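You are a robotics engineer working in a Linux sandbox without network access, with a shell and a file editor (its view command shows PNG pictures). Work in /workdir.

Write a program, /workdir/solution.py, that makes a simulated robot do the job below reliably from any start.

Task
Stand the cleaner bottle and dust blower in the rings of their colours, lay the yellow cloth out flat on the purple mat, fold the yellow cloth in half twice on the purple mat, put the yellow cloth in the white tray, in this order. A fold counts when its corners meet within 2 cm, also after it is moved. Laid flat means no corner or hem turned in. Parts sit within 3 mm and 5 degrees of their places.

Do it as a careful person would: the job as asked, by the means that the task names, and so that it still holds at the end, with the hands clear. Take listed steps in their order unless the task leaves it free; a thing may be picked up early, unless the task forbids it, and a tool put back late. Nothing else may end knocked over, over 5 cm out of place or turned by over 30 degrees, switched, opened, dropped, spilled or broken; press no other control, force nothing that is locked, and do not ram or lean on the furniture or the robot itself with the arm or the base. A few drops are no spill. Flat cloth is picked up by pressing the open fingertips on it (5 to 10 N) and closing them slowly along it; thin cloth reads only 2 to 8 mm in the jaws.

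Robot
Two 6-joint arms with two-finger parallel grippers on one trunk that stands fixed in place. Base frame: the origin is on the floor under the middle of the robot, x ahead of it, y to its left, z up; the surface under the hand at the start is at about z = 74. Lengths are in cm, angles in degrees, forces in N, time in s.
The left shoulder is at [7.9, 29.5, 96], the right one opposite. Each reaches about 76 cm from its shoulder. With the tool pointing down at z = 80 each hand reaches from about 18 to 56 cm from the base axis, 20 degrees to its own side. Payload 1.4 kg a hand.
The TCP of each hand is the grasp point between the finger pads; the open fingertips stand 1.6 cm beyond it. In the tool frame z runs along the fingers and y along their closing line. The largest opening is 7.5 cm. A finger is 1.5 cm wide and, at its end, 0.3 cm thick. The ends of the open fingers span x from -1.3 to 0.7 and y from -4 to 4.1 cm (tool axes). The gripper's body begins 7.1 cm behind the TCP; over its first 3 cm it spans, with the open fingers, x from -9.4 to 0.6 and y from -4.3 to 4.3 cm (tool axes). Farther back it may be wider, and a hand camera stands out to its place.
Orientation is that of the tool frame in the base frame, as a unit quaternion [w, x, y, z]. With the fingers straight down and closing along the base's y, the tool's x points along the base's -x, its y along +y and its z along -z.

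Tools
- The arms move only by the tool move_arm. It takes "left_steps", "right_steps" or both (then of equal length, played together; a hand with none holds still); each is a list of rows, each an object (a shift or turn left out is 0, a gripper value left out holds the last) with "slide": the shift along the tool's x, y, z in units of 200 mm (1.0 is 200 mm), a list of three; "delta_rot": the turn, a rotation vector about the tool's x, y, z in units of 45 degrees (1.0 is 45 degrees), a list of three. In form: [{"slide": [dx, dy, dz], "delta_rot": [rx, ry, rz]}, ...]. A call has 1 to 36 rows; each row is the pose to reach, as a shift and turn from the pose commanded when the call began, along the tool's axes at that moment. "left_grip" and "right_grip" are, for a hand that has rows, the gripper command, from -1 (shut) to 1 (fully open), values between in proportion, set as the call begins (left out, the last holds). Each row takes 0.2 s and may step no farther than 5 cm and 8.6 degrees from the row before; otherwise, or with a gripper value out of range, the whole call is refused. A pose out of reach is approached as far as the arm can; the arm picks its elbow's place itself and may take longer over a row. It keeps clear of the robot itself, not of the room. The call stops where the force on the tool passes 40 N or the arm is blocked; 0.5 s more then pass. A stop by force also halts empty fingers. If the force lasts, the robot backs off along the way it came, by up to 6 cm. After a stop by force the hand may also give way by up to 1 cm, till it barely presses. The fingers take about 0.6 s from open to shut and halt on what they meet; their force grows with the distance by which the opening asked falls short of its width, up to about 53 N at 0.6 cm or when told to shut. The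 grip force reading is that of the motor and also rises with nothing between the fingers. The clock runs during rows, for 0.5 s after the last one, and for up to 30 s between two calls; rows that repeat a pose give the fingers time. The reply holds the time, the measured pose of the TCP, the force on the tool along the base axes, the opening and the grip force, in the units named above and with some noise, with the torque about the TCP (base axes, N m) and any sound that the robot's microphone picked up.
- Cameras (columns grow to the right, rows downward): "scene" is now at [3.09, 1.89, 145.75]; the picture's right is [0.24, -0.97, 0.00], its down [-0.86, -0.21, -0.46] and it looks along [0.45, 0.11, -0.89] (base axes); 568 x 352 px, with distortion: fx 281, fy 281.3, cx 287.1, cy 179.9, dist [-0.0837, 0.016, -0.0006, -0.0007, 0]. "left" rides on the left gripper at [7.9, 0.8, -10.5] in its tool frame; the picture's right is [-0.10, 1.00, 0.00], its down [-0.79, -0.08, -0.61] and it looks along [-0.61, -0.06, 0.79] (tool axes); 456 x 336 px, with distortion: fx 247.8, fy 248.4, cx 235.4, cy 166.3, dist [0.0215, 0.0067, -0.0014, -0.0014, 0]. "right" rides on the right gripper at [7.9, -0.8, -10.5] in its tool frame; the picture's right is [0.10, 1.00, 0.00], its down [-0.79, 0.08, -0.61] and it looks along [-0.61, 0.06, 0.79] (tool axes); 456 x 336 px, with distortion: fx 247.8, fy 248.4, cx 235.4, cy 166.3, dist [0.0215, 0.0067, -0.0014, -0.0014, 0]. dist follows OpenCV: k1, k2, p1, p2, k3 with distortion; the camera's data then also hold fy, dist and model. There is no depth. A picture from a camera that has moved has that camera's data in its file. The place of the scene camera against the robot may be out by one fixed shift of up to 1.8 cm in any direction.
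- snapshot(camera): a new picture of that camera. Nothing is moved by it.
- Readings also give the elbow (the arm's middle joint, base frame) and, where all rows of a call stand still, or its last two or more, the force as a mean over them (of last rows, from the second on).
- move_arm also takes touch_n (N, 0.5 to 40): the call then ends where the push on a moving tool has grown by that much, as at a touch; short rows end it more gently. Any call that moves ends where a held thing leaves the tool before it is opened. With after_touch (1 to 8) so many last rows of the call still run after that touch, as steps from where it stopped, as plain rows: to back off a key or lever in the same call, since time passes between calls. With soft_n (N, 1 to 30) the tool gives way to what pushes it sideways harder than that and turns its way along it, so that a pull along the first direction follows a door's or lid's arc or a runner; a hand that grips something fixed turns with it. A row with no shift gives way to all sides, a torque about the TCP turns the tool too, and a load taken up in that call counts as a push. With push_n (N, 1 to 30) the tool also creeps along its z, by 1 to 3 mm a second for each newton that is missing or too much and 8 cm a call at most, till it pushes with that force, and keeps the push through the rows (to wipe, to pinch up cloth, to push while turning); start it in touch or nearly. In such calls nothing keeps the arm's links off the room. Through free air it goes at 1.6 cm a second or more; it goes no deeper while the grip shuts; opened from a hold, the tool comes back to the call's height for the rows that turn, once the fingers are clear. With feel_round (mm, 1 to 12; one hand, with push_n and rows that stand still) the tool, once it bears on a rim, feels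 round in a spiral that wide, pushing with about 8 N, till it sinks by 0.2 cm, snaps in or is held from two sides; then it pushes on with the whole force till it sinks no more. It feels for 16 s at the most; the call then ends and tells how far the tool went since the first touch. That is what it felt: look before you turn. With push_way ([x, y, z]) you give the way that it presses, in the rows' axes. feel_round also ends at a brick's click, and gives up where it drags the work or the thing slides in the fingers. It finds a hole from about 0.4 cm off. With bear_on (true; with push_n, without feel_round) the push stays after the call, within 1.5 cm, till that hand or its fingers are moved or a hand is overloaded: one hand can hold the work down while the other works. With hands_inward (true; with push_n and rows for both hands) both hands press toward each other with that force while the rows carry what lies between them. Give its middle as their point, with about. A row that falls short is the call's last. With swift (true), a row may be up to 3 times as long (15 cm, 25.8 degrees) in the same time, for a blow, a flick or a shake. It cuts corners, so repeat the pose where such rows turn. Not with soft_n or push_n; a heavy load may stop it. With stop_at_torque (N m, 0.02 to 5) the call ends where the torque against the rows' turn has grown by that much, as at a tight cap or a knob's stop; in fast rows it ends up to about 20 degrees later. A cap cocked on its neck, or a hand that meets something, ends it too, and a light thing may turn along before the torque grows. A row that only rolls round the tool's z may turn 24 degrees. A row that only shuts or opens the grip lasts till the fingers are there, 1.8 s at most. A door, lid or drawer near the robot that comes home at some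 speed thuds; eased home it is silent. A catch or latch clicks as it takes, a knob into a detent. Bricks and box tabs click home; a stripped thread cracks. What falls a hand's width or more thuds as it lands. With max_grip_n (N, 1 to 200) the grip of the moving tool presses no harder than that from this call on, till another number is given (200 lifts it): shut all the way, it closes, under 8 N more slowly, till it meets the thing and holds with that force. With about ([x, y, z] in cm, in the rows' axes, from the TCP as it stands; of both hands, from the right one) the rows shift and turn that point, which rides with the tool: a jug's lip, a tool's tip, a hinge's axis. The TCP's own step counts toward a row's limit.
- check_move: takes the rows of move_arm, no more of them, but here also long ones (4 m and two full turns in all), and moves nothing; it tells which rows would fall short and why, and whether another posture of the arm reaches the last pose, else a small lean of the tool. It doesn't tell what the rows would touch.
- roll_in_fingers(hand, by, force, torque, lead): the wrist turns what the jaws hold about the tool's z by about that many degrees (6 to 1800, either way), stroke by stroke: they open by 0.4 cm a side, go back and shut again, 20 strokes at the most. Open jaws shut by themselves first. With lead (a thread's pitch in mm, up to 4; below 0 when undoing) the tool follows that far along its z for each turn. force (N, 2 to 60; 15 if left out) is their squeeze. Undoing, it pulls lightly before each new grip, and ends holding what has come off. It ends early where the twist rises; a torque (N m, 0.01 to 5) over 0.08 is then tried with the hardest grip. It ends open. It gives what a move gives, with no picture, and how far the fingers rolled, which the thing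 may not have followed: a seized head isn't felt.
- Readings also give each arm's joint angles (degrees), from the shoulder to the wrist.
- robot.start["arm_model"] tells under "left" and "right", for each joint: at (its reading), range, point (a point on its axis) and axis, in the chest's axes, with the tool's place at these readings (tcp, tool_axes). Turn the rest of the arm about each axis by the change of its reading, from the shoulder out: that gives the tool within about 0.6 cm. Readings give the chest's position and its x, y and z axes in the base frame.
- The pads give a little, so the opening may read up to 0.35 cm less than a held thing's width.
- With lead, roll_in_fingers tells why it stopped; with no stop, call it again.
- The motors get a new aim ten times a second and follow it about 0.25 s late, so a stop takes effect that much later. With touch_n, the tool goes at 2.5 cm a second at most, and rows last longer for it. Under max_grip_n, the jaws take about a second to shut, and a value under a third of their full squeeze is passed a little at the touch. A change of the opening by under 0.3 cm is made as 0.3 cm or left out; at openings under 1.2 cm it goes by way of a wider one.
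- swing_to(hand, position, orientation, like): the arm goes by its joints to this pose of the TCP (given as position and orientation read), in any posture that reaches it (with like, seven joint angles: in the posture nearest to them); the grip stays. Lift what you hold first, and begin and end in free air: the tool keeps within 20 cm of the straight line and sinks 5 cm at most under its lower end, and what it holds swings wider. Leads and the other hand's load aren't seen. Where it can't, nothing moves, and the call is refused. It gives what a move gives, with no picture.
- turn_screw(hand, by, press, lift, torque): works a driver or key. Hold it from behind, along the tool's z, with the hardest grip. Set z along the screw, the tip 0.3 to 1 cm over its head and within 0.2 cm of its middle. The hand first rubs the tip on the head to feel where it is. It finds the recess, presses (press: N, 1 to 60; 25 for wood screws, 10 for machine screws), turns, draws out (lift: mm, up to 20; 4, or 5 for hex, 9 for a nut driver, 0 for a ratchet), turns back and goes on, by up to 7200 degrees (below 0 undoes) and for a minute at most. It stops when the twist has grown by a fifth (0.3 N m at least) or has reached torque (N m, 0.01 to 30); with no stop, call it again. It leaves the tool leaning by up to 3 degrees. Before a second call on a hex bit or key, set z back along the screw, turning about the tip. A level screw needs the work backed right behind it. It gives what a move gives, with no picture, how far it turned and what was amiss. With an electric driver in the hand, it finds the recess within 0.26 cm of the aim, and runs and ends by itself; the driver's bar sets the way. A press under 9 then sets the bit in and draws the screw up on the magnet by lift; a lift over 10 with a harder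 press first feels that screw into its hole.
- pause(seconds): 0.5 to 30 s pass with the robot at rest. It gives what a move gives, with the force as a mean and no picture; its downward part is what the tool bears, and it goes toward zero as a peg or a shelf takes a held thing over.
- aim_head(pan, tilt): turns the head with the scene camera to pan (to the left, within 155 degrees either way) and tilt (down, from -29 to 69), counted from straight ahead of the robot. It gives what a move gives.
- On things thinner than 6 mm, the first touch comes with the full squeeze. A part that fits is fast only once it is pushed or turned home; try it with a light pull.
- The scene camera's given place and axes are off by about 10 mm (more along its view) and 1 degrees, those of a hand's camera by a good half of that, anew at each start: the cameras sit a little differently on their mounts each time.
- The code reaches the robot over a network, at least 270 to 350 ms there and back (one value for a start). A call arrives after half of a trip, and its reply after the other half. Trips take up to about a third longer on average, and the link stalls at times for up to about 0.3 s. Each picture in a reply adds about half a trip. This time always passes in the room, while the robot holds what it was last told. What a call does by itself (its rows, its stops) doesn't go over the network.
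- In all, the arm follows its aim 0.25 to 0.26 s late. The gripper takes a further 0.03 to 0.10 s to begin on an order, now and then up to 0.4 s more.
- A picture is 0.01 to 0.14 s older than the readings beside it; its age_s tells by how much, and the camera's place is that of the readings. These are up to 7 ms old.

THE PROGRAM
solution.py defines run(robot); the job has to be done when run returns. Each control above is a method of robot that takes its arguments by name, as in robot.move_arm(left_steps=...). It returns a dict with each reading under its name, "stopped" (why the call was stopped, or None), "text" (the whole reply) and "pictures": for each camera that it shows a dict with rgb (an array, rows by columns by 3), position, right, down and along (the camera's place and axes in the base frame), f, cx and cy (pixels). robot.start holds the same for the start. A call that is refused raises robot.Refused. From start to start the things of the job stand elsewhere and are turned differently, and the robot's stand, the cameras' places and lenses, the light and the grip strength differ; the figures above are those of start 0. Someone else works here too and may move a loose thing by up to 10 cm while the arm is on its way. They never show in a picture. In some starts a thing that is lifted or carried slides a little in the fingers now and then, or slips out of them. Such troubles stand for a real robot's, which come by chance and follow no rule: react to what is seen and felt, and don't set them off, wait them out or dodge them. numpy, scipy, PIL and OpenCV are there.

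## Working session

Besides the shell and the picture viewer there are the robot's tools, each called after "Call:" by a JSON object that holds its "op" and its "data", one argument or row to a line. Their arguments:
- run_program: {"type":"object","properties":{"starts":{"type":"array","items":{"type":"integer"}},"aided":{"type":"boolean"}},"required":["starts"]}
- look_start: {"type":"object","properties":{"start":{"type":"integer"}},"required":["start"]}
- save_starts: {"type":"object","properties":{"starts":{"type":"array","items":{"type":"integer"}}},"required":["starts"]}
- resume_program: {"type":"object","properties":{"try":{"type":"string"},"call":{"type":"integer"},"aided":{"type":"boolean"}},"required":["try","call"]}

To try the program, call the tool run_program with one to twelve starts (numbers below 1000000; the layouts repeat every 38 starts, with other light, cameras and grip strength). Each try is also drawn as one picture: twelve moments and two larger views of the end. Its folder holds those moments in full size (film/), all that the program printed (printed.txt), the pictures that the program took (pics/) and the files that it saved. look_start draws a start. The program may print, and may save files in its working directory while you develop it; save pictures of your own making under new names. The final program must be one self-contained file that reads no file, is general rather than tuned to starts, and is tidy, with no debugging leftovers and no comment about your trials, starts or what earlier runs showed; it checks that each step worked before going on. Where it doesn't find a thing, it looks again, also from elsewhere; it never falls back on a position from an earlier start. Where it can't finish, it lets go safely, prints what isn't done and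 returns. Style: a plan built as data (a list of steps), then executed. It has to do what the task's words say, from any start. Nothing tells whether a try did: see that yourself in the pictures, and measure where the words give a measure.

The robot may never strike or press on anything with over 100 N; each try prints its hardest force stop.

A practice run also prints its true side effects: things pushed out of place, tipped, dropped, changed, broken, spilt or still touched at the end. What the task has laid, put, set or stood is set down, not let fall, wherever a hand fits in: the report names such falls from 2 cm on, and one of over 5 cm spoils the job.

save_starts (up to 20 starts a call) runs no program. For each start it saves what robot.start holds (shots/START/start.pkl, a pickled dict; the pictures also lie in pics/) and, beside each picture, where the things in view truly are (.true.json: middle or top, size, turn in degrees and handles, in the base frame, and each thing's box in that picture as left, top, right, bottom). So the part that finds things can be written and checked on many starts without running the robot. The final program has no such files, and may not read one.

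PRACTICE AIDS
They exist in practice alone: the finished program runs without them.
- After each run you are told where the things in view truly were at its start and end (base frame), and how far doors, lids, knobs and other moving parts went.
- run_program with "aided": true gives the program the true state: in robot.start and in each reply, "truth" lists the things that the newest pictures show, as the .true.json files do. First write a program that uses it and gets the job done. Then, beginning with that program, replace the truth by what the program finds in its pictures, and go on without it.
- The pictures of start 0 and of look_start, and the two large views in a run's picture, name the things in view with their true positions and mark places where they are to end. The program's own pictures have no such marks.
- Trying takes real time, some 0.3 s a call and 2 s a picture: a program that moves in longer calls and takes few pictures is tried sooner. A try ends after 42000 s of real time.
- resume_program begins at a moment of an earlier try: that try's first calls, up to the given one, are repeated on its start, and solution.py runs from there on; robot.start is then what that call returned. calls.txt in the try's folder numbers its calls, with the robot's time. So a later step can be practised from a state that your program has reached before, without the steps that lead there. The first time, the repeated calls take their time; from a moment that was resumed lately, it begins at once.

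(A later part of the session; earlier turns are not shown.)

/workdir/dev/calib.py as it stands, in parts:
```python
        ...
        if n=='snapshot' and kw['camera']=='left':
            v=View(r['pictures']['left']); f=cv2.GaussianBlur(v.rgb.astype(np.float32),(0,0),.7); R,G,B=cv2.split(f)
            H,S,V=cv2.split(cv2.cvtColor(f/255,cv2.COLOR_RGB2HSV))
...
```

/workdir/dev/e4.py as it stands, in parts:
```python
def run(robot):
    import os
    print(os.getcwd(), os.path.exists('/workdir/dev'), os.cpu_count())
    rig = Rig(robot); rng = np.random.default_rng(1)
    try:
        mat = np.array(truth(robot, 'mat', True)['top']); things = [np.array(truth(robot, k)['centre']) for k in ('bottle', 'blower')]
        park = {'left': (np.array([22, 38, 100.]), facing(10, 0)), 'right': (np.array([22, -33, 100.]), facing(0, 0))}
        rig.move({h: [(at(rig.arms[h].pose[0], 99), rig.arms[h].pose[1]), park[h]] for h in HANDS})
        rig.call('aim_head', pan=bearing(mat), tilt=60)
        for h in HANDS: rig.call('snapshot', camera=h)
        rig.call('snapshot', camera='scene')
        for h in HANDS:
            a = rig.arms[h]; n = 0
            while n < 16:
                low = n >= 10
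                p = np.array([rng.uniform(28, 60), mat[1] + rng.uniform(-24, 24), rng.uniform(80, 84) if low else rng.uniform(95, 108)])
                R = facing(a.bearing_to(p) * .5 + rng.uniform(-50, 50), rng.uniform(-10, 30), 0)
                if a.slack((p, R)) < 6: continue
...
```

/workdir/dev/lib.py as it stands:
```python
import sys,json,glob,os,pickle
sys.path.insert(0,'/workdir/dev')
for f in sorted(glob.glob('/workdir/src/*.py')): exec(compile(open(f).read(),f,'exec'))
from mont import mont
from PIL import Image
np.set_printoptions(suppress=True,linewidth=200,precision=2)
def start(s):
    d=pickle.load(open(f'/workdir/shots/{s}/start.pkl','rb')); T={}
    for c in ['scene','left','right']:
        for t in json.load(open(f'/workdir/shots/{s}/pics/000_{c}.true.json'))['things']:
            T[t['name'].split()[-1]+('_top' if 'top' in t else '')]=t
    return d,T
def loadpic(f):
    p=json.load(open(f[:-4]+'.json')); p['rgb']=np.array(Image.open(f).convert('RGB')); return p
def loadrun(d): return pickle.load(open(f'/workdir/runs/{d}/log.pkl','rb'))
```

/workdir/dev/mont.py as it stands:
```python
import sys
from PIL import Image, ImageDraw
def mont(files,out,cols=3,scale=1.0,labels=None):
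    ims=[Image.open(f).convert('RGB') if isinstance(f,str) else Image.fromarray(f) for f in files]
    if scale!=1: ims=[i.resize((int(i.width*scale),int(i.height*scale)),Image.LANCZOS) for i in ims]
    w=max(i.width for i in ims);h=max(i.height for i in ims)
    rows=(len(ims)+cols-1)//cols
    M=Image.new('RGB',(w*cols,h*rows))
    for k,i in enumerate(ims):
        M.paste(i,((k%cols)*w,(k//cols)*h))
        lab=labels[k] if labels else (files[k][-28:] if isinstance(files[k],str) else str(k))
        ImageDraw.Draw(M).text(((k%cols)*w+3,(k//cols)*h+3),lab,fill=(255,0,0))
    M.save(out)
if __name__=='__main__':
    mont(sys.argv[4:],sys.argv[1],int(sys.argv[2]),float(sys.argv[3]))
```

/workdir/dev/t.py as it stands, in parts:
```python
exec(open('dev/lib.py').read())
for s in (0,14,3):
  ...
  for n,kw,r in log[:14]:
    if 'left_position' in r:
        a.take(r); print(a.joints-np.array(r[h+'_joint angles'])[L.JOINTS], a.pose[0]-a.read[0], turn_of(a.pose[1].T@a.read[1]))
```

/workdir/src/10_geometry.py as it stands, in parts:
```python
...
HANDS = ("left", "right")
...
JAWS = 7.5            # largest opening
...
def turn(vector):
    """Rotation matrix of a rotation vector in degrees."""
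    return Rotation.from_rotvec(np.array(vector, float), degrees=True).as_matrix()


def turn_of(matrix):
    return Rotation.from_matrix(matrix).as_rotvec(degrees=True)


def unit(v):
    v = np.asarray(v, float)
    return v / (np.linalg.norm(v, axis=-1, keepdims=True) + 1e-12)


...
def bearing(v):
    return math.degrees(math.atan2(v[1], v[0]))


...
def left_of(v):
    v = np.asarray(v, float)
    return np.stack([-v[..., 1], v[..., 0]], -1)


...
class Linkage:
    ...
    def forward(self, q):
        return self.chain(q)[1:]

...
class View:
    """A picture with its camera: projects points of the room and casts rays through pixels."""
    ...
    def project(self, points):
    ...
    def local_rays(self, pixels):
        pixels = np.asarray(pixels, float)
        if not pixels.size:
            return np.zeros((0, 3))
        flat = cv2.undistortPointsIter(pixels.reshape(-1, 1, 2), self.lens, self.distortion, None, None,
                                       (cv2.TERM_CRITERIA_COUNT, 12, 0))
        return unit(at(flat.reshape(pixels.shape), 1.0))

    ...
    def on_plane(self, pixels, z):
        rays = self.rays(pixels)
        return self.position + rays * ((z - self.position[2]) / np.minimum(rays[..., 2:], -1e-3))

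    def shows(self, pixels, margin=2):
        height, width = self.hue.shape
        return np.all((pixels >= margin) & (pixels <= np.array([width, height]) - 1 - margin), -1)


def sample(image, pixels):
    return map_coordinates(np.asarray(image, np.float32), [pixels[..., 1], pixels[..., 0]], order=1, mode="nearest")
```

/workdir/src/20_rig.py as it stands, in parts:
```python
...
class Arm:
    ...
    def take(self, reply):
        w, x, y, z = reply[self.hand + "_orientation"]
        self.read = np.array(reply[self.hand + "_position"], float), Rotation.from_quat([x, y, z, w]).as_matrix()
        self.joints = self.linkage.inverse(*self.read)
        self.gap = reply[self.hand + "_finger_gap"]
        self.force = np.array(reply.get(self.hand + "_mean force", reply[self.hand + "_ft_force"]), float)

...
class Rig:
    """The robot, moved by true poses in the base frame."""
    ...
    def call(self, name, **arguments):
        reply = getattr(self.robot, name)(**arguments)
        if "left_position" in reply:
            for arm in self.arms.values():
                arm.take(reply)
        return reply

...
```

Call:
{"op": "run_program", "data": {
  "starts": [7,16,1,17,3,4,11,27],
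  "aided": true
}}

```text
start 7: the program ran to its end; ended at 173 s after 107 calls; force stops 0; side effects: none; picture: runs/008_start7/film.png
truly, at the start (base frame, cm): blue screen cleaner bottle middle [50.0, 16.2, 81.2], turned -26.0 degrees; red dust blower middle [31.4, 22.7, 80.4], turned 3.0 degrees; yellow cloth middle [47.6, -32.1, 75.9], its own corners [[46.0, -26.2, 74.1], [38.4, -33.7, 74.1], [53.2, -36.9, 74.1], [50.0, -25.2, 74.6]], 25% lying open; purple mat top [49.6, 3.6, 74.0], turned -90.0 degrees; white tray top [31.8, 41.9, 74.4], turned -90.0 degrees; white tray middle [35.6, 41.9, 75.8], turned -90.0 degrees; red-taped hard disk middle [32.6, 69.8, 79.6], turned -90.0 degrees; disk holder middle [32.6, 69.8, 75.6], turned -90.0 degrees; hard disk middle [32.6, 83.2, 80.4], turned -90.0 degrees
truly, at the end (base frame, cm): blue screen cleaner bottle middle [50.0, 16.2, 81.2], turned -26.0 degrees; red dust blower middle [31.4, 22.7, 80.4], turned 3.0 degrees; yellow cloth middle [47.6, -32.1, 75.9], its own corners [[46.0, -26.2, 74.1], [38.4, -33.7, 74.1], [53.2, -36.9, 74.1], [50.0, -25.2, 74.6]], 25% lying open; purple mat top [49.6, 3.6, 74.0], turned -90.0 degrees; white tray top [31.8, 41.9, 74.4], turned -90.0 degrees; white tray middle [35.6, 41.9, 75.8], turned -90.0 degrees; red-taped hard disk middle [32.6, 69.8, 79.6], turned -90.0 degrees; disk holder middle [32.6, 69.8, 75.6], turned -90.0 degrees
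/workdir/runs/008_start7 True 2
   STOPPED 33 stopped in row 8 (left hand): the force on the tool changed by as much as was asked; the commanded pose now lies on the row's line, as far along as th
   STOPPED 43 stopped in row 9 (left hand): the force on the tool changed by as much as was asked; the commanded pose now lies on the row's line, as far along as th
   STOPPED 53 stopped in row 9 (left hand): the force on the tool changed by as much as was asked; the commanded pose now lies on the row's line, as far along as th
   STOPPED 84 stopped in row 8 (right hand): the force on the tool changed by as much as was asked; the commanded pose now lies on the row's line, as far along as t
   STOPPED 94 stopped in row 9 (right hand): the force on the tool changed by as much as was asked; the commanded pose now lies on the row's line, as far along as t
   STOPPED 104 stopped in row 8 (right hand): the force on the tool changed by as much as was asked; the commanded pose now lies on the row's line, as far along as t

start 16: the program ran to its end; ended at 174 s after 107 calls; force stops 0; side effects: none; picture: runs/008_start16/film.png
truly, at the start (base frame, cm): blue screen cleaner bottle middle [39.9, -1.8, 81.2], turned -45.0 degrees; red dust blower middle [50.0, 15.9, 80.4], turned 114.0 degrees; yellow cloth middle [48.2, -30.5, 75.7], its own corners [[42.0, -26.9, 74.1], [42.2, -38.4, 74.1], [56.0, -29.6, 74.1], [46.7, -22.1, 74.4]], 28% lying open; purple mat top [49.6, 3.6, 74.0], turned -90.0 degrees; white tray top [31.8, 41.9, 74.4], turned -90.0 degrees; white tray middle [35.6, 41.9, 75.8], turned -90.0 degrees; red-taped hard disk middle [32.6, 69.8, 79.6], turned -90.0 degrees; disk holder middle [32.6, 69.8, 75.6], turned -90.0 degrees
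truly, at the end (base frame, cm): blue screen cleaner bottle middle [39.9, -1.8, 81.2], turned -45.0 degrees; red dust blower middle [50.0, 15.9, 80.4], turned 114.0 degrees; yellow cloth middle [48.2, -30.5, 75.7], its own corners [[42.0, -26.9, 74.1], [42.2, -38.4, 74.1], [56.0, -29.6, 74.1], [46.7, -22.1, 74.4]], 28% lying open; purple mat top [49.6, 3.6, 74.0], turned -90.0 degrees; white tray top [31.7, 42.3, 74.4], turned -90.0 degrees; white tray middle [35.5, 42.2, 75.8], turned -90.0 degrees; red-taped hard disk middle [32.6, 69.8, 79.6], turned -90.0 degrees; disk holder middle [32.6, 69.8, 75.6], turned -90.0 degrees
/workdir/runs/008_start16 True 2
   STOPPED 33 stopped in row 9 (left hand): the force on the tool changed by as much as was asked; the commanded pose now lies on the row's line, as far along as th
   STOPPED 43 stopped in row 6 (left hand): the force on the tool changed by as much as was asked; the commanded pose now lies on the row's line, as far along as th
   STOPPED 53 stopped in row 9 (left hand): the force on the tool changed by as much as was asked; the commanded pose now lies on the row's line, as far along as th
   STOPPED 84 stopped in row 9 (right hand): the force on the tool changed by as much as was asked; the commanded pose now lies on the row's line, as far along as t
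   STOPPED 94 stopped in row 8 (right hand): the force on the tool changed by as much as was asked; the commanded pose now lies on the row's line, as far along as t
   STOPPED 104 stopped in row 9 (right hand): the force on the tool changed by as much as was asked; the commanded pose now lies on the row's line, as far along as t

start 1: the program ran to its end; ended at 175 s after 107 calls; force stops 0; side effects: none; picture: runs/008_start1/film.png
truly, at the start (base frame, cm): blue screen cleaner bottle middle [46.8, 6.0, 81.2], turned 112.0 degrees; red dust blower middle [38.6, 17.0, 80.4], turned -73.0 degrees; yellow cloth middle [43.0, -30.8, 75.8], its own corners [[37.9, -27.2, 74.1], [36.4, -37.6, 74.4], [53.3, -30.5, 74.1], [43.7, -23.0, 74.1]], 26% lying open; purple mat top [49.6, -1.4, 74.0], turned -90.0 degrees; white tray top [31.8, 36.9, 74.4], turned -90.0 degrees; white tray middle [35.6, 36.9, 75.8], turned -90.0 degrees; red-taped hard disk middle [32.6, 64.8, 79.6], turned -90.0 degrees; disk holder middle [32.6, 64.8, 75.6], turned -90.0 degrees; hard disk middle [32.6, 78.2, 80.4], turned -90.0 degrees; blue hold-down bar middle [32.6, 84.8, 86.1], turned -90.0 degrees; disk dock middle [32.6, 84.8, 80.7], turned -90.0 degrees
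truly, at the end (base frame, cm): blue screen cleaner bottle middle [46.8, 6.0, 81.2], turned 112.0 degrees; red dust blower middle [38.6, 17.0, 80.4], turned -73.0 degrees; yellow cloth middle [43.0, -30.8, 75.8], its own corners [[37.9, -27.2, 74.1], [36.4, -37.6, 74.4], [53.3, -30.5, 74.1], [43.7, -23.0, 74.1]], 26% lying open; purple mat top [49.6, -1.4, 74.0], turned -90.0 degrees; white tray top [31.8, 36.9, 74.4], turned -90.0 degrees; white tray middle [35.6, 36.9, 75.8], turned -90.0 degrees; disk holder middle [32.6, 64.8, 75.6], turned -90.0 degrees
/workdir/runs/008_start1 True 2
   STOPPED 33 stopped in row 8 (left hand): the force on the tool changed by as much as was asked; the commanded pose now lies on the row's line, as far along as th
   STOPPED 43 stopped in row 8 (left hand): the force on the tool changed by as much as was asked; the commanded pose now lies on the row's line, as far along as th
   STOPPED 53 stopped in row 9 (left hand): the force on the tool changed by as much as was asked; the commanded pose now lies on the row's line, as far along as th
   STOPPED 84 stopped in row 9 (right hand): the force on the tool changed by as much as was asked; the commanded pose now lies on the row's line, as far along as t
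   STOPPED 94 stopped in row 8 (right hand): the force on the tool changed by as much as was asked; the commanded pose now lies on the row's line, as far along as t
   STOPPED 104 stopped in row 9 (right hand): the force on the tool changed by as much as was asked; the commanded pose now lies on the row's line, as far along as t

start 17: the program ran to its end; ended at 163 s after 107 calls; force stops 0; side effects: none; picture: runs/008_start17/film.png
truly, at the start (base frame, cm): blue screen cleaner bottle middle [48.7, -5.1, 81.2], turned -162.0 degrees; red dust blower middle [48.8, 9.2, 80.4], turned 52.0 degrees; yellow cloth middle [52.7, -32.6, 75.7], its own corners [[50.0, -27.2, 74.1], [43.7, -36.0, 74.3], [59.5, -34.9, 74.1], [55.4, -25.3, 74.1]], 26% lying open; purple mat top [54.6, 3.6, 74.0], turned -90.0 degrees; white tray top [36.8, 41.9, 74.4], turned -90.0 degrees; white tray middle [40.6, 41.9, 75.8], turned -90.0 degrees; red-taped hard disk middle [37.6, 69.8, 79.6], turned -90.0 degrees; disk holder middle [37.6, 69.8, 75.6], turned -90.0 degrees; hard disk middle [37.6, 83.2, 80.4], turned -90.0 degrees
truly, at the end (base frame, cm): blue screen cleaner bottle middle [48.7, -5.1, 81.2], turned -162.0 degrees; red dust blower middle [48.8, 9.2, 80.4], turned 52.0 degrees; yellow cloth middle [52.7, -32.6, 75.7], its own corners [[50.0, -27.2, 74.1], [43.7, -36.0, 74.3], [59.5, -34.9, 74.1], [55.4, -25.3, 74.1]], 26% lying open; purple mat top [54.6, 3.6, 74.0], turned -90.0 degrees; white tray top [36.8, 41.9, 74.4], turned -90.0 degrees; white tray middle [40.6, 41.9, 75.8], turned -90.0 degrees; disk holder middle [37.6, 69.8, 75.6], turned -90.0 degrees
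/workdir/runs/008_start17 True 2
   STOPPED 33 stopped in row 8 (left hand): the force on the tool changed by as much as was asked; the commanded pose now lies on the row's line, as far along as th
   STOPPED 43 stopped in row 9 (left hand): the force on the tool changed by as much as was asked; the commanded pose now lies on the row's line, as far along as th
   STOPPED 53 stopped in row 9 (left hand): the force on the tool changed by as much as was asked; the commanded pose now lies on the row's line, as far along as th
   STOPPED 84 stopped in row 9 (right hand): the force on the tool changed by as much as was asked; the commanded pose now lies on the row's line, as far along as t
   STOPPED 94 stopped in row 10 (right hand): the force on the tool changed by as much as was asked; the commanded pose now lies on the row's line, as far along as 
   STOPPED 104 stopped in row 9 (right hand): the force on the tool changed by as much as was asked; the commanded pose now lies on the row's line, as far along as t

start 3: the program ran to its end; ended at 166 s after 107 calls; force stops 0; side effects: none; picture: runs/008_start3/film.png
truly, at the start (base frame, cm): blue screen cleaner bottle middle [47.9, 4.4, 81.2], turned 11.0 degrees; red dust blower middle [39.9, 13.2, 80.4], turned -119.0 degrees; yellow cloth middle [41.8, -27.1, 75.7], its own corners [[37.3, -22.7, 74.1], [34.2, -32.4, 74.1], [46.9, -29.4, 74.5], [43.5, -18.8, 74.1]], 26% lying open; purple mat top [49.6, 3.6, 74.0], turned -90.0 degrees; white tray top [31.8, 41.9, 74.4], turned -90.0 degrees; white tray middle [35.6, 41.9, 75.8], turned -90.0 degrees
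truly, at the end (base frame, cm): blue screen cleaner bottle middle [47.9, 4.4, 81.2], turned 11.0 degrees; red dust blower middle [39.9, 13.2, 80.4], turned -119.0 degrees; yellow cloth middle [41.8, -27.1, 75.7], its own corners [[37.3, -22.7, 74.1], [34.2, -32.4, 74.1], [46.9, -29.4, 74.5], [43.5, -18.8, 74.1]], 26% lying open; purple mat top [49.6, 3.6, 74.0], turned -90.0 degrees; white tray top [31.7, 42.0, 74.4], turned -90.0 degrees; white tray middle [35.6, 42.0, 75.8], turned -90.0 degrees; red-taped hard disk middle [32.6, 69.8, 79.6], turned -90.0 degrees; disk holder middle [32.6, 69.8, 75.6], turned -90.0 degrees
/workdir/runs/008_start3 True 2
   STOPPED 33 stopped in row 8 (left hand): the force on the tool changed by as much as was asked; the commanded pose now lies on the row's line, as far along as th
   STOPPED 43 stopped in row 7 (left hand): the force on the tool changed by as much as was asked; the commanded pose now lies on the row's line, as far along as th
   STOPPED 53 stopped in row 8 (left hand): the force on the tool changed by as much as was asked; the commanded pose now lies on the row's line, as far along as th
   STOPPED 84 stopped in row 8 (right hand): the force on the tool changed by as much as was asked; the commanded pose now lies on the row's line, as far along as t
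   STOPPED 94 stopped in row 9 (right hand): the force on the tool changed by as much as was asked; the commanded pose now lies on the row's line, as far along as t
   STOPPED 104 stopped in row 10 (right hand): the force on the tool changed by as much as was asked; the commanded pose now lies on the row's line, as far along as

start 4: the program ran to its end; ended at 166 s after 107 calls; force stops 0; side effects: none; picture: runs/008_start4/film.png
truly, at the start (base frame, cm): blue screen cleaner bottle middle [49.1, 24.4, 81.2], turned 36.0 degrees; red dust blower middle [50.1, 7.2, 80.4], turned 51.0 degrees; yellow cloth middle [43.5, -26.6, 75.7], its own corners [[40.3, -21.2, 74.1], [33.9, -28.8, 74.3], [50.4, -29.6, 74.1], [47.3, -19.0, 74.1]], 27% lying open; purple mat top [54.6, 8.6, 74.0], turned -90.0 degrees; white tray top [36.8, 46.9, 74.4], turned -90.0 degrees; white tray middle [40.6, 46.9, 75.8], turned -90.0 degrees; red-taped hard disk middle [37.6, 74.8, 79.6], turned -90.0 degrees; disk holder middle [37.6, 74.8, 75.6], turned -90.0 degrees
truly, at the end (base frame, cm): blue screen cleaner bottle middle [49.1, 24.4, 81.2], turned 36.0 degrees; red dust blower middle [50.1, 7.2, 80.4], turned 51.0 degrees; yellow cloth middle [43.5, -26.6, 75.7], its own corners [[40.3, -21.2, 74.1], [33.9, -28.8, 74.3], [50.4, -29.6, 74.1], [47.3, -19.0, 74.1]], 27% lying open; purple mat top [54.6, 8.6, 74.0], turned -90.0 degrees; white tray top [36.7, 47.0, 74.4], turned -90.0 degrees; white tray middle [40.6, 46.9, 75.8], turned -90.0 degrees
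/workdir/runs/008_start4 True 2
   STOPPED 33 stopped in row 8 (left hand): the force on the tool changed by as much as was asked; the commanded pose now lies on the row's line, as far along as th
   STOPPED 43 stopped in row 8 (left hand): the force on the tool changed by as much as was asked; the commanded pose now lies on the row's line, as far along as th
   STOPPED 53 stopped in row 8 (left hand): the force on the tool changed by as much as was asked; the commanded pose now lies on the row's line, as far along as th
   STOPPED 84 stopped in row 7 (right hand): the force on the tool changed by as much as was asked; the commanded pose now lies on the row's line, as far along as t
   STOPPED 94 stopped in row 8 (right hand): the force on the tool changed by as much as was asked; the commanded pose now lies on the row's line, as far along as t
   STOPPED 104 stopped in row 7 (right hand): the force on the tool changed by as much as was asked; the commanded pose now lies on the row's line, as far along as t

start 11: the program ran to its end; ended at 164 s after 107 calls; force stops 0; side effects: none; picture: runs/008_start11/film.png
truly, at the start (base frame, cm): blue screen cleaner bottle middle [43.2, -5.4, 81.2], turned 118.0 degrees; red dust blower middle [47.1, 7.5, 80.4], turned 110.0 degrees; yellow cloth middle [51.2, -30.3, 75.8], its own corners [[46.8, -26.7, 74.1], [43.6, -37.5, 74.9], [58.3, -29.8, 74.1], [52.0, -20.6, 74.1]], 28% lying open; purple mat top [59.6, 3.6, 74.0], turned -90.0 degrees; white tray top [41.8, 41.9, 74.4], turned -90.0 degrees; white tray middle [45.6, 41.9, 75.8], turned -90.0 degrees; red-taped hard disk middle [42.6, 69.8, 79.6], turned -90.0 degrees; disk holder middle [42.6, 69.8, 75.6], turned -90.0 degrees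; hard disk middle [42.6, 83.2, 80.4], turned -90.0 degrees
truly, at the end (base frame, cm): blue screen cleaner bottle middle [43.2, -5.4, 81.2], turned 118.0 degrees; red dust blower middle [47.1, 7.5, 80.4], turned 110.0 degrees; yellow cloth middle [51.2, -30.3, 75.8], its own corners [[46.8, -26.7, 74.1], [43.6, -37.5, 74.9], [58.3, -29.8, 74.1], [52.0, -20.6, 74.1]], 28% lying open; purple mat top [59.6, 3.6, 74.0], turned -90.0 degrees; white tray top [41.8, 41.9, 74.4], turned -90.0 degrees; white tray middle [45.6, 41.9, 75.8], turned -90.0 degrees
/workdir/runs/008_start11 True 2
   STOPPED 33 stopped in row 8 (left hand): the force on the tool changed by as much as was asked; the commanded pose now lies on the row's line, as far along as th
   STOPPED 43 stopped in row 8 (left hand): the force on the tool changed by as much as was asked; the commanded pose now lies on the row's line, as far along as th
   STOPPED 53 stopped in row 9 (left hand): the force on the tool changed by as much as was asked; the commanded pose now lies on the row's line, as far along as th
   STOPPED 84 stopped in row 8 (right hand): the force on the tool changed by as much as was asked; the commanded pose now lies on the row's line, as far along as t
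   STOPPED 94 stopped in row 9 (right hand): the force on the tool changed by as much as was asked; the commanded pose now lies on the row's line, as far along as t
   STOPPED 104 stopped in row 9 (right hand): the force on the tool changed by as much as was asked; the commanded pose now lies on the row's line, as far along as t

start 27: the program ran to its end; ended at 162 s after 107 calls; force stops 0; side effects: none; picture: runs/008_start27/film.png
truly, at the start (base frame, cm): blue screen cleaner bottle middle [44.3, -2.3, 81.2], turned 140.0 degrees; red dust blower middle [59.8, -0.9, 80.4], turned 164.0 degrees; yellow cloth middle [48.4, -41.1, 75.7], its own corners [[43.8, -37.1, 74.1], [41.4, -48.6, 74.2], [58.0, -40.8, 74.1], [48.2, -34.5, 74.1]], 27% lying open; purple mat top [54.6, -6.4, 74.0], turned -90.0 degrees; white tray top [36.8, 31.9, 74.4], turned -90.0 degrees; red-taped hard disk middle [37.6, 59.8, 79.6], turned -90.0 degrees; white tray middle [40.6, 31.9, 75.8], turned -90.0 degrees; disk holder middle [37.6, 59.8, 75.6], turned -90.0 degrees; hard disk middle [37.6, 73.2, 80.4], turned -90.0 degrees; blue hold-down bar middle [37.6, 79.8, 86.1], turned -90.0 degrees; disk dock middle [37.6, 79.8, 80.7], turned -90.0 degrees
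truly, at the end (base frame, cm): blue screen cleaner bottle middle [44.3, -2.3, 81.2], turned 140.0 degrees; red dust blower middle [59.8, -0.9, 80.4], turned 164.0 degrees; yellow cloth middle [48.4, -41.1, 75.7], its own corners [[43.8, -37.1, 74.1], [41.4, -48.6, 74.2], [58.0, -40.8, 74.1], [48.2, -34.5, 74.1]], 27% lying open; purple mat top [54.6, -6.4, 74.0], turned -90.0 degrees; white tray top [36.8, 31.9, 74.4], turned -90.0 degrees; white tray middle [40.6, 31.9, 75.8], turned -90.0 degrees; red-taped hard disk middle [37.6, 59.8, 79.6], turned -90.0 degrees; disk holder middle [37.6, 59.8, 75.6], turned -90.0 degrees
/workdir/runs/008_start27 True 2
   STOPPED 33 stopped in row 7 (left hand): the force on the tool changed by as much as was asked; the commanded pose now lies on the row's line, as far along as th
   STOPPED 43 stopped in row 9 (left hand): the force on the tool changed by as much as was asked; the commanded pose now lies on the row's line, as far along as th
   STOPPED 53 stopped in row 7 (left hand): the force on the tool changed by as much as was asked; the commanded pose now lies on the row's line, as far along as th
   STOPPED 84 stopped in row 8 (right hand): the force on the tool changed by as much as was asked; the commanded pose now lies on the row's line, as far along as t
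   STOPPED 94 stopped in row 9 (right hand): the force on the tool changed by as much as was asked; the commanded pose now lies on the row's line, as far along as t
   STOPPED 104 stopped in row 7 (right hand): the force on the tool changed by as much as was asked; the commanded pose now lies on the row's line, as far along as t
```

```bash
cd /workdir; cat > src/30_survey.py <<'EOF'


# ---------------------------------------------------------------- calibration against the mat

MAT = np.array([69.2, 49.2])                    # depth and width
TIP_SEEN = np.array([0.3, 3.95, 1.6])           # the corner of an open finger that its camera sees as its end


def purple(view):
    return (view.hue > 236) & (view.hue < 296) & (view.saturation > 0.2) & (view.value > 0.1)


def outlines(mask, least=100):
    found = cv2.findContours(mask.astype(np.uint8), cv2.RETR_EXTERNAL, cv2.CHAIN_APPROX_NONE)[0]
    return sorted((c[:, 0].astype(float) for c in found if cv2.contourArea(c) >= least), key=len, reverse=True)


def outward(outline, span=3):
    """Unit normals of a closed outline."""
    normals = unit(left_of(np.roll(outline, -span, 0) - np.roll(outline, span, 0)))
    return -normals * np.sign(cv2.contourArea(outline.astype(np.float32), True))


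def steepest(image, pixels, normals, reach):
    """Where the image rises most along each normal, and by how much a pixel."""
    steps = np.arange(-reach - 0.5, reach + 0.51, 0.25)
    values = sample(image, pixels[:, None] + steps[:, None] * normals[:, None])
    rise = values[:, 4:] - values[:, :-4]
    peak = rise.max(1)
    near = np.abs(np.arange(rise.shape[1]) - rise.argmax(1)[:, None]) < 8
    weight = np.clip(rise - 0.7 * peak[:, None], 0, None) * near
    return pixels + normals * (weight @ steps[2:-2] / (weight.sum(1) + 1e-9))[:, None], peak


def mat_border(view):
    """Pixels where the purple meets its pale border."""
    mask = cv2.morphologyEx(purple(view).astype(np.uint8), cv2.MORPH_OPEN, np.ones((3, 3)))
    green = view.smooth[..., 1]
    found = [np.zeros((0, 2))]
    for outline in outlines(mask, 300):
        pixels, normals = outline[::4], outward(outline)[::4]
        edge, rise = steepest(green, pixels, normals, 3)
        inside = sample(green, edge - 3 * normals)
        keep = view.shows(edge, 5) & (rise > 0.1 * inside) & (sample(green, edge + 1.5 * normals) > 1.35 * inside)
        found.append(edge[keep])
    return np.vstack(found)


def finger_ends(view, expected):
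    """The ends of both fingers, where they stand out against the mat."""
    red, green, blue = cv2.split(view.smooth)
    tint = (red + blue) / 2 - green
    ends = []
    for u, v in np.round(expected).astype(int):
        top, left = max(v - 45, 0), max(u - 40, 0)
        window = np.s_[top:v + 55, left:u + 40]
        behind = purple(view)[window]
        if behind[:20].mean() < 0.98 or behind[:, :8].mean() + behind[:, -8:].mean() < 1.2:
            return None
        level = np.median(blue[window][behind]) + np.median(tint[window][behind])
        score = cv2.resize((blue + tint)[window], None, fx=4, fy=4, interpolation=cv2.INTER_CUBIC)
        dark = score < (level + np.percentile(score[-40:], 15)) / 2
        shapes = [o for o in outlines(dark, 2000) if o[:, 1].max() >= len(score) - 1]
        if len(shapes) != 1:
            return None
        end = shapes[0][shapes[0][:, 1] <= shapes[0][:, 1].min() + 5].mean(0)
        ends.append((end + 0.5) / 4 - 0.5 + [left, top])
    return np.array(ends)


class Survey:
    """Finds the joints' offsets, the cameras' mounts and the mat's place from pictures of its border."""

    PARTS = {"left": slice(0, 12), "right": slice(12, 24), "scene": slice(24, 33), "mat": slice(33, 37)}
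    ARM_SPREAD = [1.0, 1.0, 1.5, 2.0, 2.0, 2.0, 0.6, 0.6, 0.8, 0.7, 0.7, 0.7]
    SPREAD = np.array(ARM_SPREAD * 2 + [0.8, 0.8, 1.2, 1.0, 1.0, 1.0, 1.0, 1.0, 1.0] + [30, 30, 30, 0.3])

    def __init__(self, rig):
        self.rig = rig
        self.state = np.zeros(37)
        self.prior = np.zeros(37)
        self.state[36] = self.prior[36] = 74.0
        self.borders = []
        self.fingers = {hand: [] for hand in HANDS}
        self.mounts = {}

    @property
    def table(self):
        return self.state[36]

    @property
    def mat_middle(self):
        return self.state[33:35]

    @property
    def mat_yaw(self):
        return self.state[35]

    def to_mat(self, xy):
        return (np.asarray(xy)[..., :2] - self.mat_middle) @ turn([0, 0, self.mat_yaw])[:2, :2]

    def from_mat(self, xy):
        return np.asarray(xy, float) @ turn([0, 0, self.mat_yaw])[:2, :2].T + self.mat_middle

    def camera(self, view, state):
        """True place and axes of the camera that took a picture."""
        part = state[self.PARTS[view.name]]
        position, axes = view.given
        if view.name == "scene":
            return position + axes @ part[:3] + part[6:], axes @ turn(part[3:6])
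        true = self.rig.arms[view.name].linkage.forward(view.joints + part[:6])
        change = true[1] @ view.tool[1].T
        return true[0] + change @ (position + axes @ part[6:9] - view.tool[0]), change @ axes @ turn(part[9:])

    def view(self, name, picture):
        view = View(picture)
        view.name = name
        if name in HANDS:
            arm = self.rig.arms[name]
            view.joints, view.tool, view.gap = arm.joints, arm.read, arm.gap
            self.mounts.setdefault(name, ((view.given[0] - arm.read[0]) @ arm.read[1], arm.read[1].T @ view.given[1]))
        view.position, view.axes = self.camera(view, self.state)
        return view

    def look(self, name):
        return self.view(name, self.rig.call("snapshot", camera=name)["pictures"][name])

    def add(self, view):
        """Takes a picture into the calibration."""
        pixels = mat_border(view)
        if len(pixels) > 20:
            self.borders.append((view, view.local_rays(pixels)))
        if view.name in HANDS and view.gap > JAWS - 0.1:
            tips = self.tips_seen(view.name, self.state)
            ends = finger_ends(view, view.project(view.position + tips @ view.axes.T))
            if ends is not None:
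                self.fingers[view.name].append(view.local_rays(ends))

    def tips_seen(self, hand, state):
        """Both open fingertips in the axes of their camera."""
        part = state[self.PARTS[hand]]
        position, axes = self.mounts[hand]
        return (TIP_SEEN * [[1, -1, 1], [1, 1, 1]] - position - axes @ part[6:9]) @ axes @ turn(part[9:])

    def border_misses(self, view, rays, state):
        """By how many pixels each ray misses each of the mat's four edges, and where it meets the table."""
        position, axes = self.camera(view, state)
        frame = turn([0, 0, state[35]])
        origin = (position - state[[33, 34, 36]]) @ frame
        rays = rays @ axes.T @ frame
        normals = unit(np.array([[origin[2], 0, side * MAT[0] / 2 - origin[0]] for side in (1, -1)] +
                                [[0, origin[2], side * MAT[1] / 2 - origin[1]] for side in (1, -1)]))
        return rays @ normals.T * view.focal, origin[:2] - rays[:, :2] * origin[2] / np.minimum(rays[:, 2:], -1e-3)

    def find_mat(self, view):
        """First guess of the mat's place: the rectangle that runs through most of the border."""
        points = view.on_plane(mat_border(view), self.table)[:, :2]
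        inside = view.on_plane(np.argwhere(purple(view))[::25, ::-1], self.table)[:, :2]
        if len(points) < 40 or len(inside) < 100:
            return False
        middle = np.median(inside, 0)
        shifts = np.arange(-25, 25, 0.5)
        best = (0,)
        for yaw in bearing(middle) + np.arange(-44, 45):
            frame = turn([0, 0, yaw])[:2, :2]
            local = (points - middle) @ frame
            votes = [np.exp(-((np.abs(local[:, k] - shifts[:, None]) - MAT[k] / 2) / 1.5) ** 2).sum(1) -
                     len(points) * (np.abs(((inside - middle) @ frame)[:, k] - shifts[:, None]) > MAT[k] / 2 + 3).mean(1)
                     for k in (0, 1)]
            best = max(best, (votes[0].max() + votes[1].max(), yaw, *(middle + frame @ shifts[[v.argmax() for v in votes]])))
        self.state[33:36] = self.prior[33:36] = best[2], best[3], best[1]
        return best[0] > 30

    def solve(self, scales=(16, 8, 4, 2, 1, 0.7, 0.7)):
        """Robust least squares over all pictures so far; gives the typical miss in pixels."""
        for scale in scales:
            normal = np.diag(self.SPREAD ** -2.0)
            slope = normal @ (self.state - self.prior)
            seen = []
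            for name, misses, sigma in self.terms(scale):
                columns = np.r_[self.PARTS[name], self.PARTS["mat"]]
                miss = misses(self.state)
                change = np.array([misses(self.state + 1e-3 * np.eye(37)[k]) - miss for k in columns]) * 1e3
                weight = 1 / sigma ** 2 / (1 + (miss / scale) ** 2) ** 2 if sigma > 1 else np.full(len(miss), sigma ** -2)
                normal[np.ix_(columns, columns)] += change * weight @ change.T
                slope[columns] += change @ (weight * miss)
                seen.append(miss)
            self.state = self.state - np.linalg.solve(normal, slope)
        for hand in HANDS:
            self.rig.arms[hand].offsets = self.state[self.PARTS[hand]][:6]
        return np.median(np.abs(np.concatenate(seen)))

    def terms(self, scale):
        for view, rays in self.borders:
            misses, spots = self.border_misses(view, rays, self.state)
            beyond = np.abs(spots) > MAT / 2 + scale
            edge = (np.abs(misses) + 1e3 * beyond[:, [1, 1, 0, 0]]).argmin(1)
            pick = np.arange(len(rays)), edge
            yield view.name, lambda s, v=view, r=rays, p=pick: self.border_misses(v, r, s)[0][p], 4.0
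        for hand in HANDS:
            if self.fingers[hand]:
                rays = np.median(self.fingers[hand], 0)
                yield hand, lambda s, h=hand, r=rays: 250 * (unit(self.tips_seen(h, s)) - r).ravel(), 0.8
EOF
cat > dev/calib2.py <<'EOF'
exec(open('dev/lib.py').read())
import time
class Fake:
    def __init__(s,st): s.start=st
def replay(run,use=lambda h,k:True):
    D=loadrun(run); rig=Rig(Fake(D['start'])); sv=Survey(rig); views=[]; touches=[]; cnt={'left':0,'right':0,'scene':0}
    for n,kw,r,dt in D['log']:
        if 'left_position' in r:
            for a in rig.arms.values(): a.take(r)
            if r['stopped']: h='left' if 'left_steps' in kw else 'right'; touches.append((h,rig.arms[h].joints,rig.arms[h].force))
        if n=='snapshot':
            c=kw['camera']; v=sv.view(c,r['pictures'][c]); v.k=cnt[c]; cnt[c]+=1; views.append(v)
    sc=[v for v in views if v.name=='scene']; sv.find_mat(sc[0])
    for v in views:
        if use(v.name,v.k): sv.add(v)
    return D,rig,sv,views,touches
if __name__=='__main__':
  for s in (7,16,1,17,3,4,11,27):
    t0=time.time()
    D,rig,sv,views,touches=replay(f'008_start{s}',lambda h,k:k<(1 if h=='scene' else 11)); g=sv.state[33:36].copy()
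    m=sv.solve(); T=start(s)[1]
    print('==',s,'miss %.2f'%m,'mat',g,sv.state[33:37],T['mat_top']['top'],'t %.1f'%(time.time()-t0),'scene',sv.state[24:33])
    for h in HANDS:
        a=rig.arms[h]
        per=[np.median(np.abs(sv.border_misses(v,v.local_rays(mat_border(v)),sv.state)[0]).min(1)) if len(mat_border(v))>20 else -1 for v in views if v.name==h]
        tz=[]
        for hh,q,F in touches:
            if hh==h: p,R=a.linkage.forward(q+a.offsets); tz.append((p+R@[0,0,1.6])[2]-sv.table)
        print(h,sv.state[sv.PARTS[h]],len(sv.fingers[h]),250*(unit(sv.tips_seen(h,sv.state))-np.median(sv.fingers[h],0))[:,:2].ravel() if sv.fingers[h] else '', 'touch',np.array(tz)); print('     ',np.array(per).round(1))
EOF
python3 dev/calib2.py
```

```text
== 7 miss 0.51 mat [51.17  4.58 -0.17] [48.52  3.97  0.25 73.99] [49.6, 3.6, 74.0] t 0.5 scene [ 0.15  0.21  0.21 -0.57  0.1  -0.74 -0.19 -0.25 -0.29]
left [-0.61  0.12  0.19  1.96 -0.34 -2.62  0.27  0.15  1.27  0.35 -0.41  0.17] 1 [ 0.38 -0.06 -0.31  0.17] touch [0.25 0.02 0.16]
      [ 0.2  0.7  0.6  0.9  0.3  0.4  0.7  0.2  0.4  1.   1.1  0.7  1.7  1.7  0.3 11.6  0.4  0.7  0.5  0.7]
right [ 0.49 -0.09  0.17  0.24  0.72 -1.73  0.69  0.21 -0.78  0.05  0.71 -0.24] 5 [ 0.07  0.19 -0.13 -0.07] touch [0.14 0.18 0.37]
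      [ 0.1  1.   0.4  0.4  0.3  0.3  0.4  0.5  0.6  1.   1.   1.   0.8  1.1  0.3  0.5  1.   0.9  1.5 -1. ]
== 16 miss 0.48 mat [52.74  3.87  1.2 ] [49.09  3.67  0.41 74.09] [49.6, 3.6, 74.0] t 0.6 scene [-0.12  0.26  0.4  -0.73  0.08  0.89 -0.22  0.17 -0.44]
left [ 0.24  0.35  0.19 -0.1   2.33 -1.37  0.09 -0.06  0.09 -0.41 -0.06  0.13] 0  touch [-0.26  0.39 -0.29]
      [ 0.1  0.1  0.3  0.2  0.3  0.1  0.2  0.1  0.2  0.1  1.  18.4  1.3  2.3  0.4  0.7  0.2  0.5  2.3  2. ]
right [ 0.39 -0.4   0.58 -0.35  1.83  3.65  0.5   1.   -0.21 -0.11 -0.06 -0.37] 1 [-0.02  0.47  0.05 -0.3 ] touch [0.09 0.15 0.1 ]
      [0.3 1.  1.8 0.3 1.2 1.5 0.9 0.9 0.3 0.5 1.3 1.1 0.9 0.6 0.9 1.7 0.7 0.7 1.2 1. ]
== 1 miss 0.61 mat [48.65 -1.57  0.1 ] [49.5  -1.2   0.23 73.98] [49.6, -1.4, 74.0] t 0.5 scene [-0.07 -0.08 -0.39  0.14 -0.1  -0.02 -0.02  0.11  0.3 ]
left [-0.92 -0.51 -0.12  1.49 -0.42  1.94  0.39 -0.46 -1.82  0.28  0.21 -0.29] 0  touch [0.86 0.94 0.61]
      [ 0.4  0.2  0.7  0.5  2.9  0.9  0.7  1.4  0.1  0.8  1.   2.3  2.1 -1.   0.4  3.8  4.1  2.8  2.2  2.1]
right [ 0.08  0.22  0.11 -1.49 -0.02 -2.59 -0.2  -0.63 -0.48  0.01  0.24 -0.13] 0  touch [ 0.06  0.1  -0.1 ]
      [ 0.3  0.8  1.5  0.2  0.1  0.5  1.1  0.4  6.6  0.4  0.3  0.9 20.8  2.5 22.9  1.3 -1.  18.6 12.1  6.1]
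== 17 miss 0.51 mat [55.5   3.53 -0.09] [53.55  2.55 -1.27 74.14] [54.6, 3.6, 74.0] t 0.5 scene [-0.01  0.27  0.12 -0.52  0.49  1.29 -0.32 -0.01 -0.28]
left [ 1.67  0.05  0.25 -0.23  1.27 -2.18 -0.37 -0.6  -0.27 -0.21 -0.22  0.29] 0  touch [ 0.12 -0.03 -0.04]
      [ 0.4  0.4  0.4  0.4  0.2  0.4  0.6  0.3  0.1  0.4  1.  23.2  1.5  7.8  6.5  1.2  1.3  2.9  0.4  0.3]
right [ 0.33  1.26  1.09  0.85  4.47 -5.47  0.31  1.12 -1.96 -0.76 -1.93  6.76] 3 [-0.67 -5.2   0.71  5.29] touch [-0.91 -0.91 -1.08]
      [ 0.2  0.8  0.9  0.9  1.8  1.3  1.7  2.3  0.5  3.8  3.2  0.9  7.8 10.1  5.5  3.2  7.   4.9  4.   5.6]
== 3 miss 0.52 mat [49.    4.27  0.16] [49.34  3.54 -0.24 74.07] [49.6, 3.6, 74.0] t 0.5 scene [ 0.1   0.    0.09  0.14  0.33  0.16  0.04 -0.16 -0.06]
left [-0.21  0.04 -0.16  0.38 -0.96  1.78  0.15  0.23 -0.23 -0.33 -0.25 -0.52] 0  touch [0.31 1.07 0.34]
      [ 0.2  0.2  1.   0.9  0.2  0.1  0.8  0.1  0.4  0.1  1.1 25.7  6.5  7.   6.1  0.4  0.8  0.8  2.4  2.8]
right [ 0.2   0.18  0.19 -1.62  2.09  0.48  0.24  0.35 -1.2  -0.34 -1.04  1.85] 2 [-0.11 -1.41  0.2   1.53] touch [-0.23 -0.21 -0.07]
      [ 0.2  1.6  0.7  0.6  0.3  0.5  0.7  0.5  0.4  2.4  1.2  1.7  2.8  7.1  4.   7.2  1.   6.2  5.7 19.3]
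== 4 miss 0.70 mat [54.32  8.72 -0.52] [53.08  7.99 -0.83 73.79] [54.6, 8.6, 74.0] t 0.5 scene [ 0.02  0.43 -1.04 -0.17  0.26  0.07 -0.93 -0.17  0.29]
left [-0.75 -0.49  0.2   3.45 -0.17 -5.29  1.01  0.02  3.13  0.09  0.38 -6.52] 1 [ 0.34  3.19 -0.23 -2.88] touch [0.52 0.99 0.99]
      [ 1.  12.2  0.3  2.6  0.2  1.8  3.9  4.4  1.5  4.5  2.4 12.9 15.1 34.2 50.9  7.1 -1.   8.   7.9  6.8]
right [-1.24 -0.02  1.17  3.78 -1.12 -2.59  0.41 -0.1   0.8   0.53  0.31 -0.11] 4 [ 0.42 -0.01 -0.45  0.11] touch [0.49 0.33 0.51]
      [ 1.2  0.3  0.1  0.7  0.1  0.3  0.3  0.4  0.4  2.4  0.5  0.2  1.7  3.6  2.9  0.8  2.   2.8  3.1 -1. ]
== 11 miss 0.39 mat [59.85  4.87 -0.87] [59.44  4.24  0.53 74.04] [59.6, 3.6, 74.0] t 0.4 scene [ 0.21  0.01 -0.52 -0.09  0.12 -1.08 -0.17 -0.34  0.31]
left [ 0.08  0.41 -0.05  0.05  2.42  1.89  0.22 -0.25 -1.15  0.27  0.   -0.38] 0  touch [ 0.1  -0.11 -0.19]
      [ 0.2  0.3  0.2  0.3  0.4  0.3  0.2  0.4  0.3  0.4  1.   1.   0.8 -1.   3.4  2.4  2.3  2.5  1.5  1.8]
right [ 0.56 -0.27 -0.04 -0.67  0.23  0.33  0.27 -0.44 -0.71 -0.05 -0.06 -0.23] 1 [ 0.11  0.11 -0.14 -0.05] touch [0.48 0.48 0.15]
      [0.4 0.3 0.6 0.4 0.7 0.3 0.5 0.7 0.4 0.8 0.7 1.  2.2 1.8 1.3 2.6 4.8 1.  1.9 2.2]
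== 27 miss 0.32 mat [55.6  -6.53 -0.26] [52.98 -6.51 -0.62 74.04] [54.6, -6.4, 74.0] t 0.5 scene [-0.03  0.41 -0.27 -0.6   0.16  0.28 -0.64  0.12 -0.15]
left [ 0.03 -0.29  0.64  3.47  1.    0.57  0.06 -0.15 -0.71 -0.06  0.17  0.03] 0  touch [0.36 0.31 0.48]
      [ 3.7  0.4  0.2  2.   0.2  2.1  0.2  0.4  0.2  1.   0.3  2.5  0.5  0.2 12.8  9.2  0.2  0.9  3.9  2.9]
right [-0.92  0.43  0.62  2.41 -2.29 -0.79 -0.07 -0.1  -0.65 -0.67 -0.29 -0.31] 0  touch [ 0.21 -0.13  0.2 ]
      [0.2 0.3 0.4 0.6 0.9 0.2 0.3 0.3 0.6 0.1 0.3 1.8 1.4 2.4 2.1 2.1 2.2 1.4 1.  1.6]
```

```bash
cd /workdir; cat > dev/t.py <<'EOF'
__name__='x'
exec(open('dev/calib2.py').read())
ims=[]
for s in (7,1,17,4):
    D,rig,sv,views,touches=replay(f'008_start{s}',lambda h,k:k<1)
    for h in HANDS:
        vs=[v for v in views if v.name==h][:6]
        im=np.mean([v.smooth for v in vs],0); v=vs[0]
        e=v.project(v.position+sv.tips_seen(h,sv.state)@v.axes.T)
        im=cv2.resize(np.clip(im[60:230,110:360]*1.6,0,255).astype(np.uint8),None,fx=1.8,fy=1.8,interpolation=cv2.INTER_CUBIC)
        for p in e: cv2.circle(im,(int((p[0]-110+.5)*1.8),int((p[1]-60+.5)*1.8)),2,(255,255,0),-1)
        ims.append(im); print(s,h,sv.mounts[h][0],turn_of(sv.mounts[h][1]),v.focal,v.lens[:2,2])
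mont(ims,'view/a.png',4)
EOF
python3 dev/t.py
```

```text
7 left [  8.06   0.89 -10.49] [-28.42 -31.45  91.73] 247.8 [235.4 166.3]
7 right [  7.88  -0.89 -10.37] [-30.57 -27.77  81.02] 247.8 [235.4 166.3]
1 left [ 7.52  0.56 -9.86] [-28.49 -31.31  91.76] 247.8 [235.4 166.3]
1 right [  7.87  -0.73 -10.36] [-30.58 -27.7   81.07] 247.8 [235.4 166.3]
17 left [  7.82   0.88 -10.48] [-28.43 -31.51  91.74] 247.8 [235.4 166.3]
17 right [  8.02  -0.83 -10.39] [-30.59 -27.65  81.05] 247.8 [235.4 166.3]
4 left [  8.06   0.68 -10.49] [-28.55 -31.44  91.79] 247.8 [235.4 166.3]
4 right [  7.8   -0.74 -10.33] [-30.7  -27.56  81.08] 247.8 [235.4 166.3]
```

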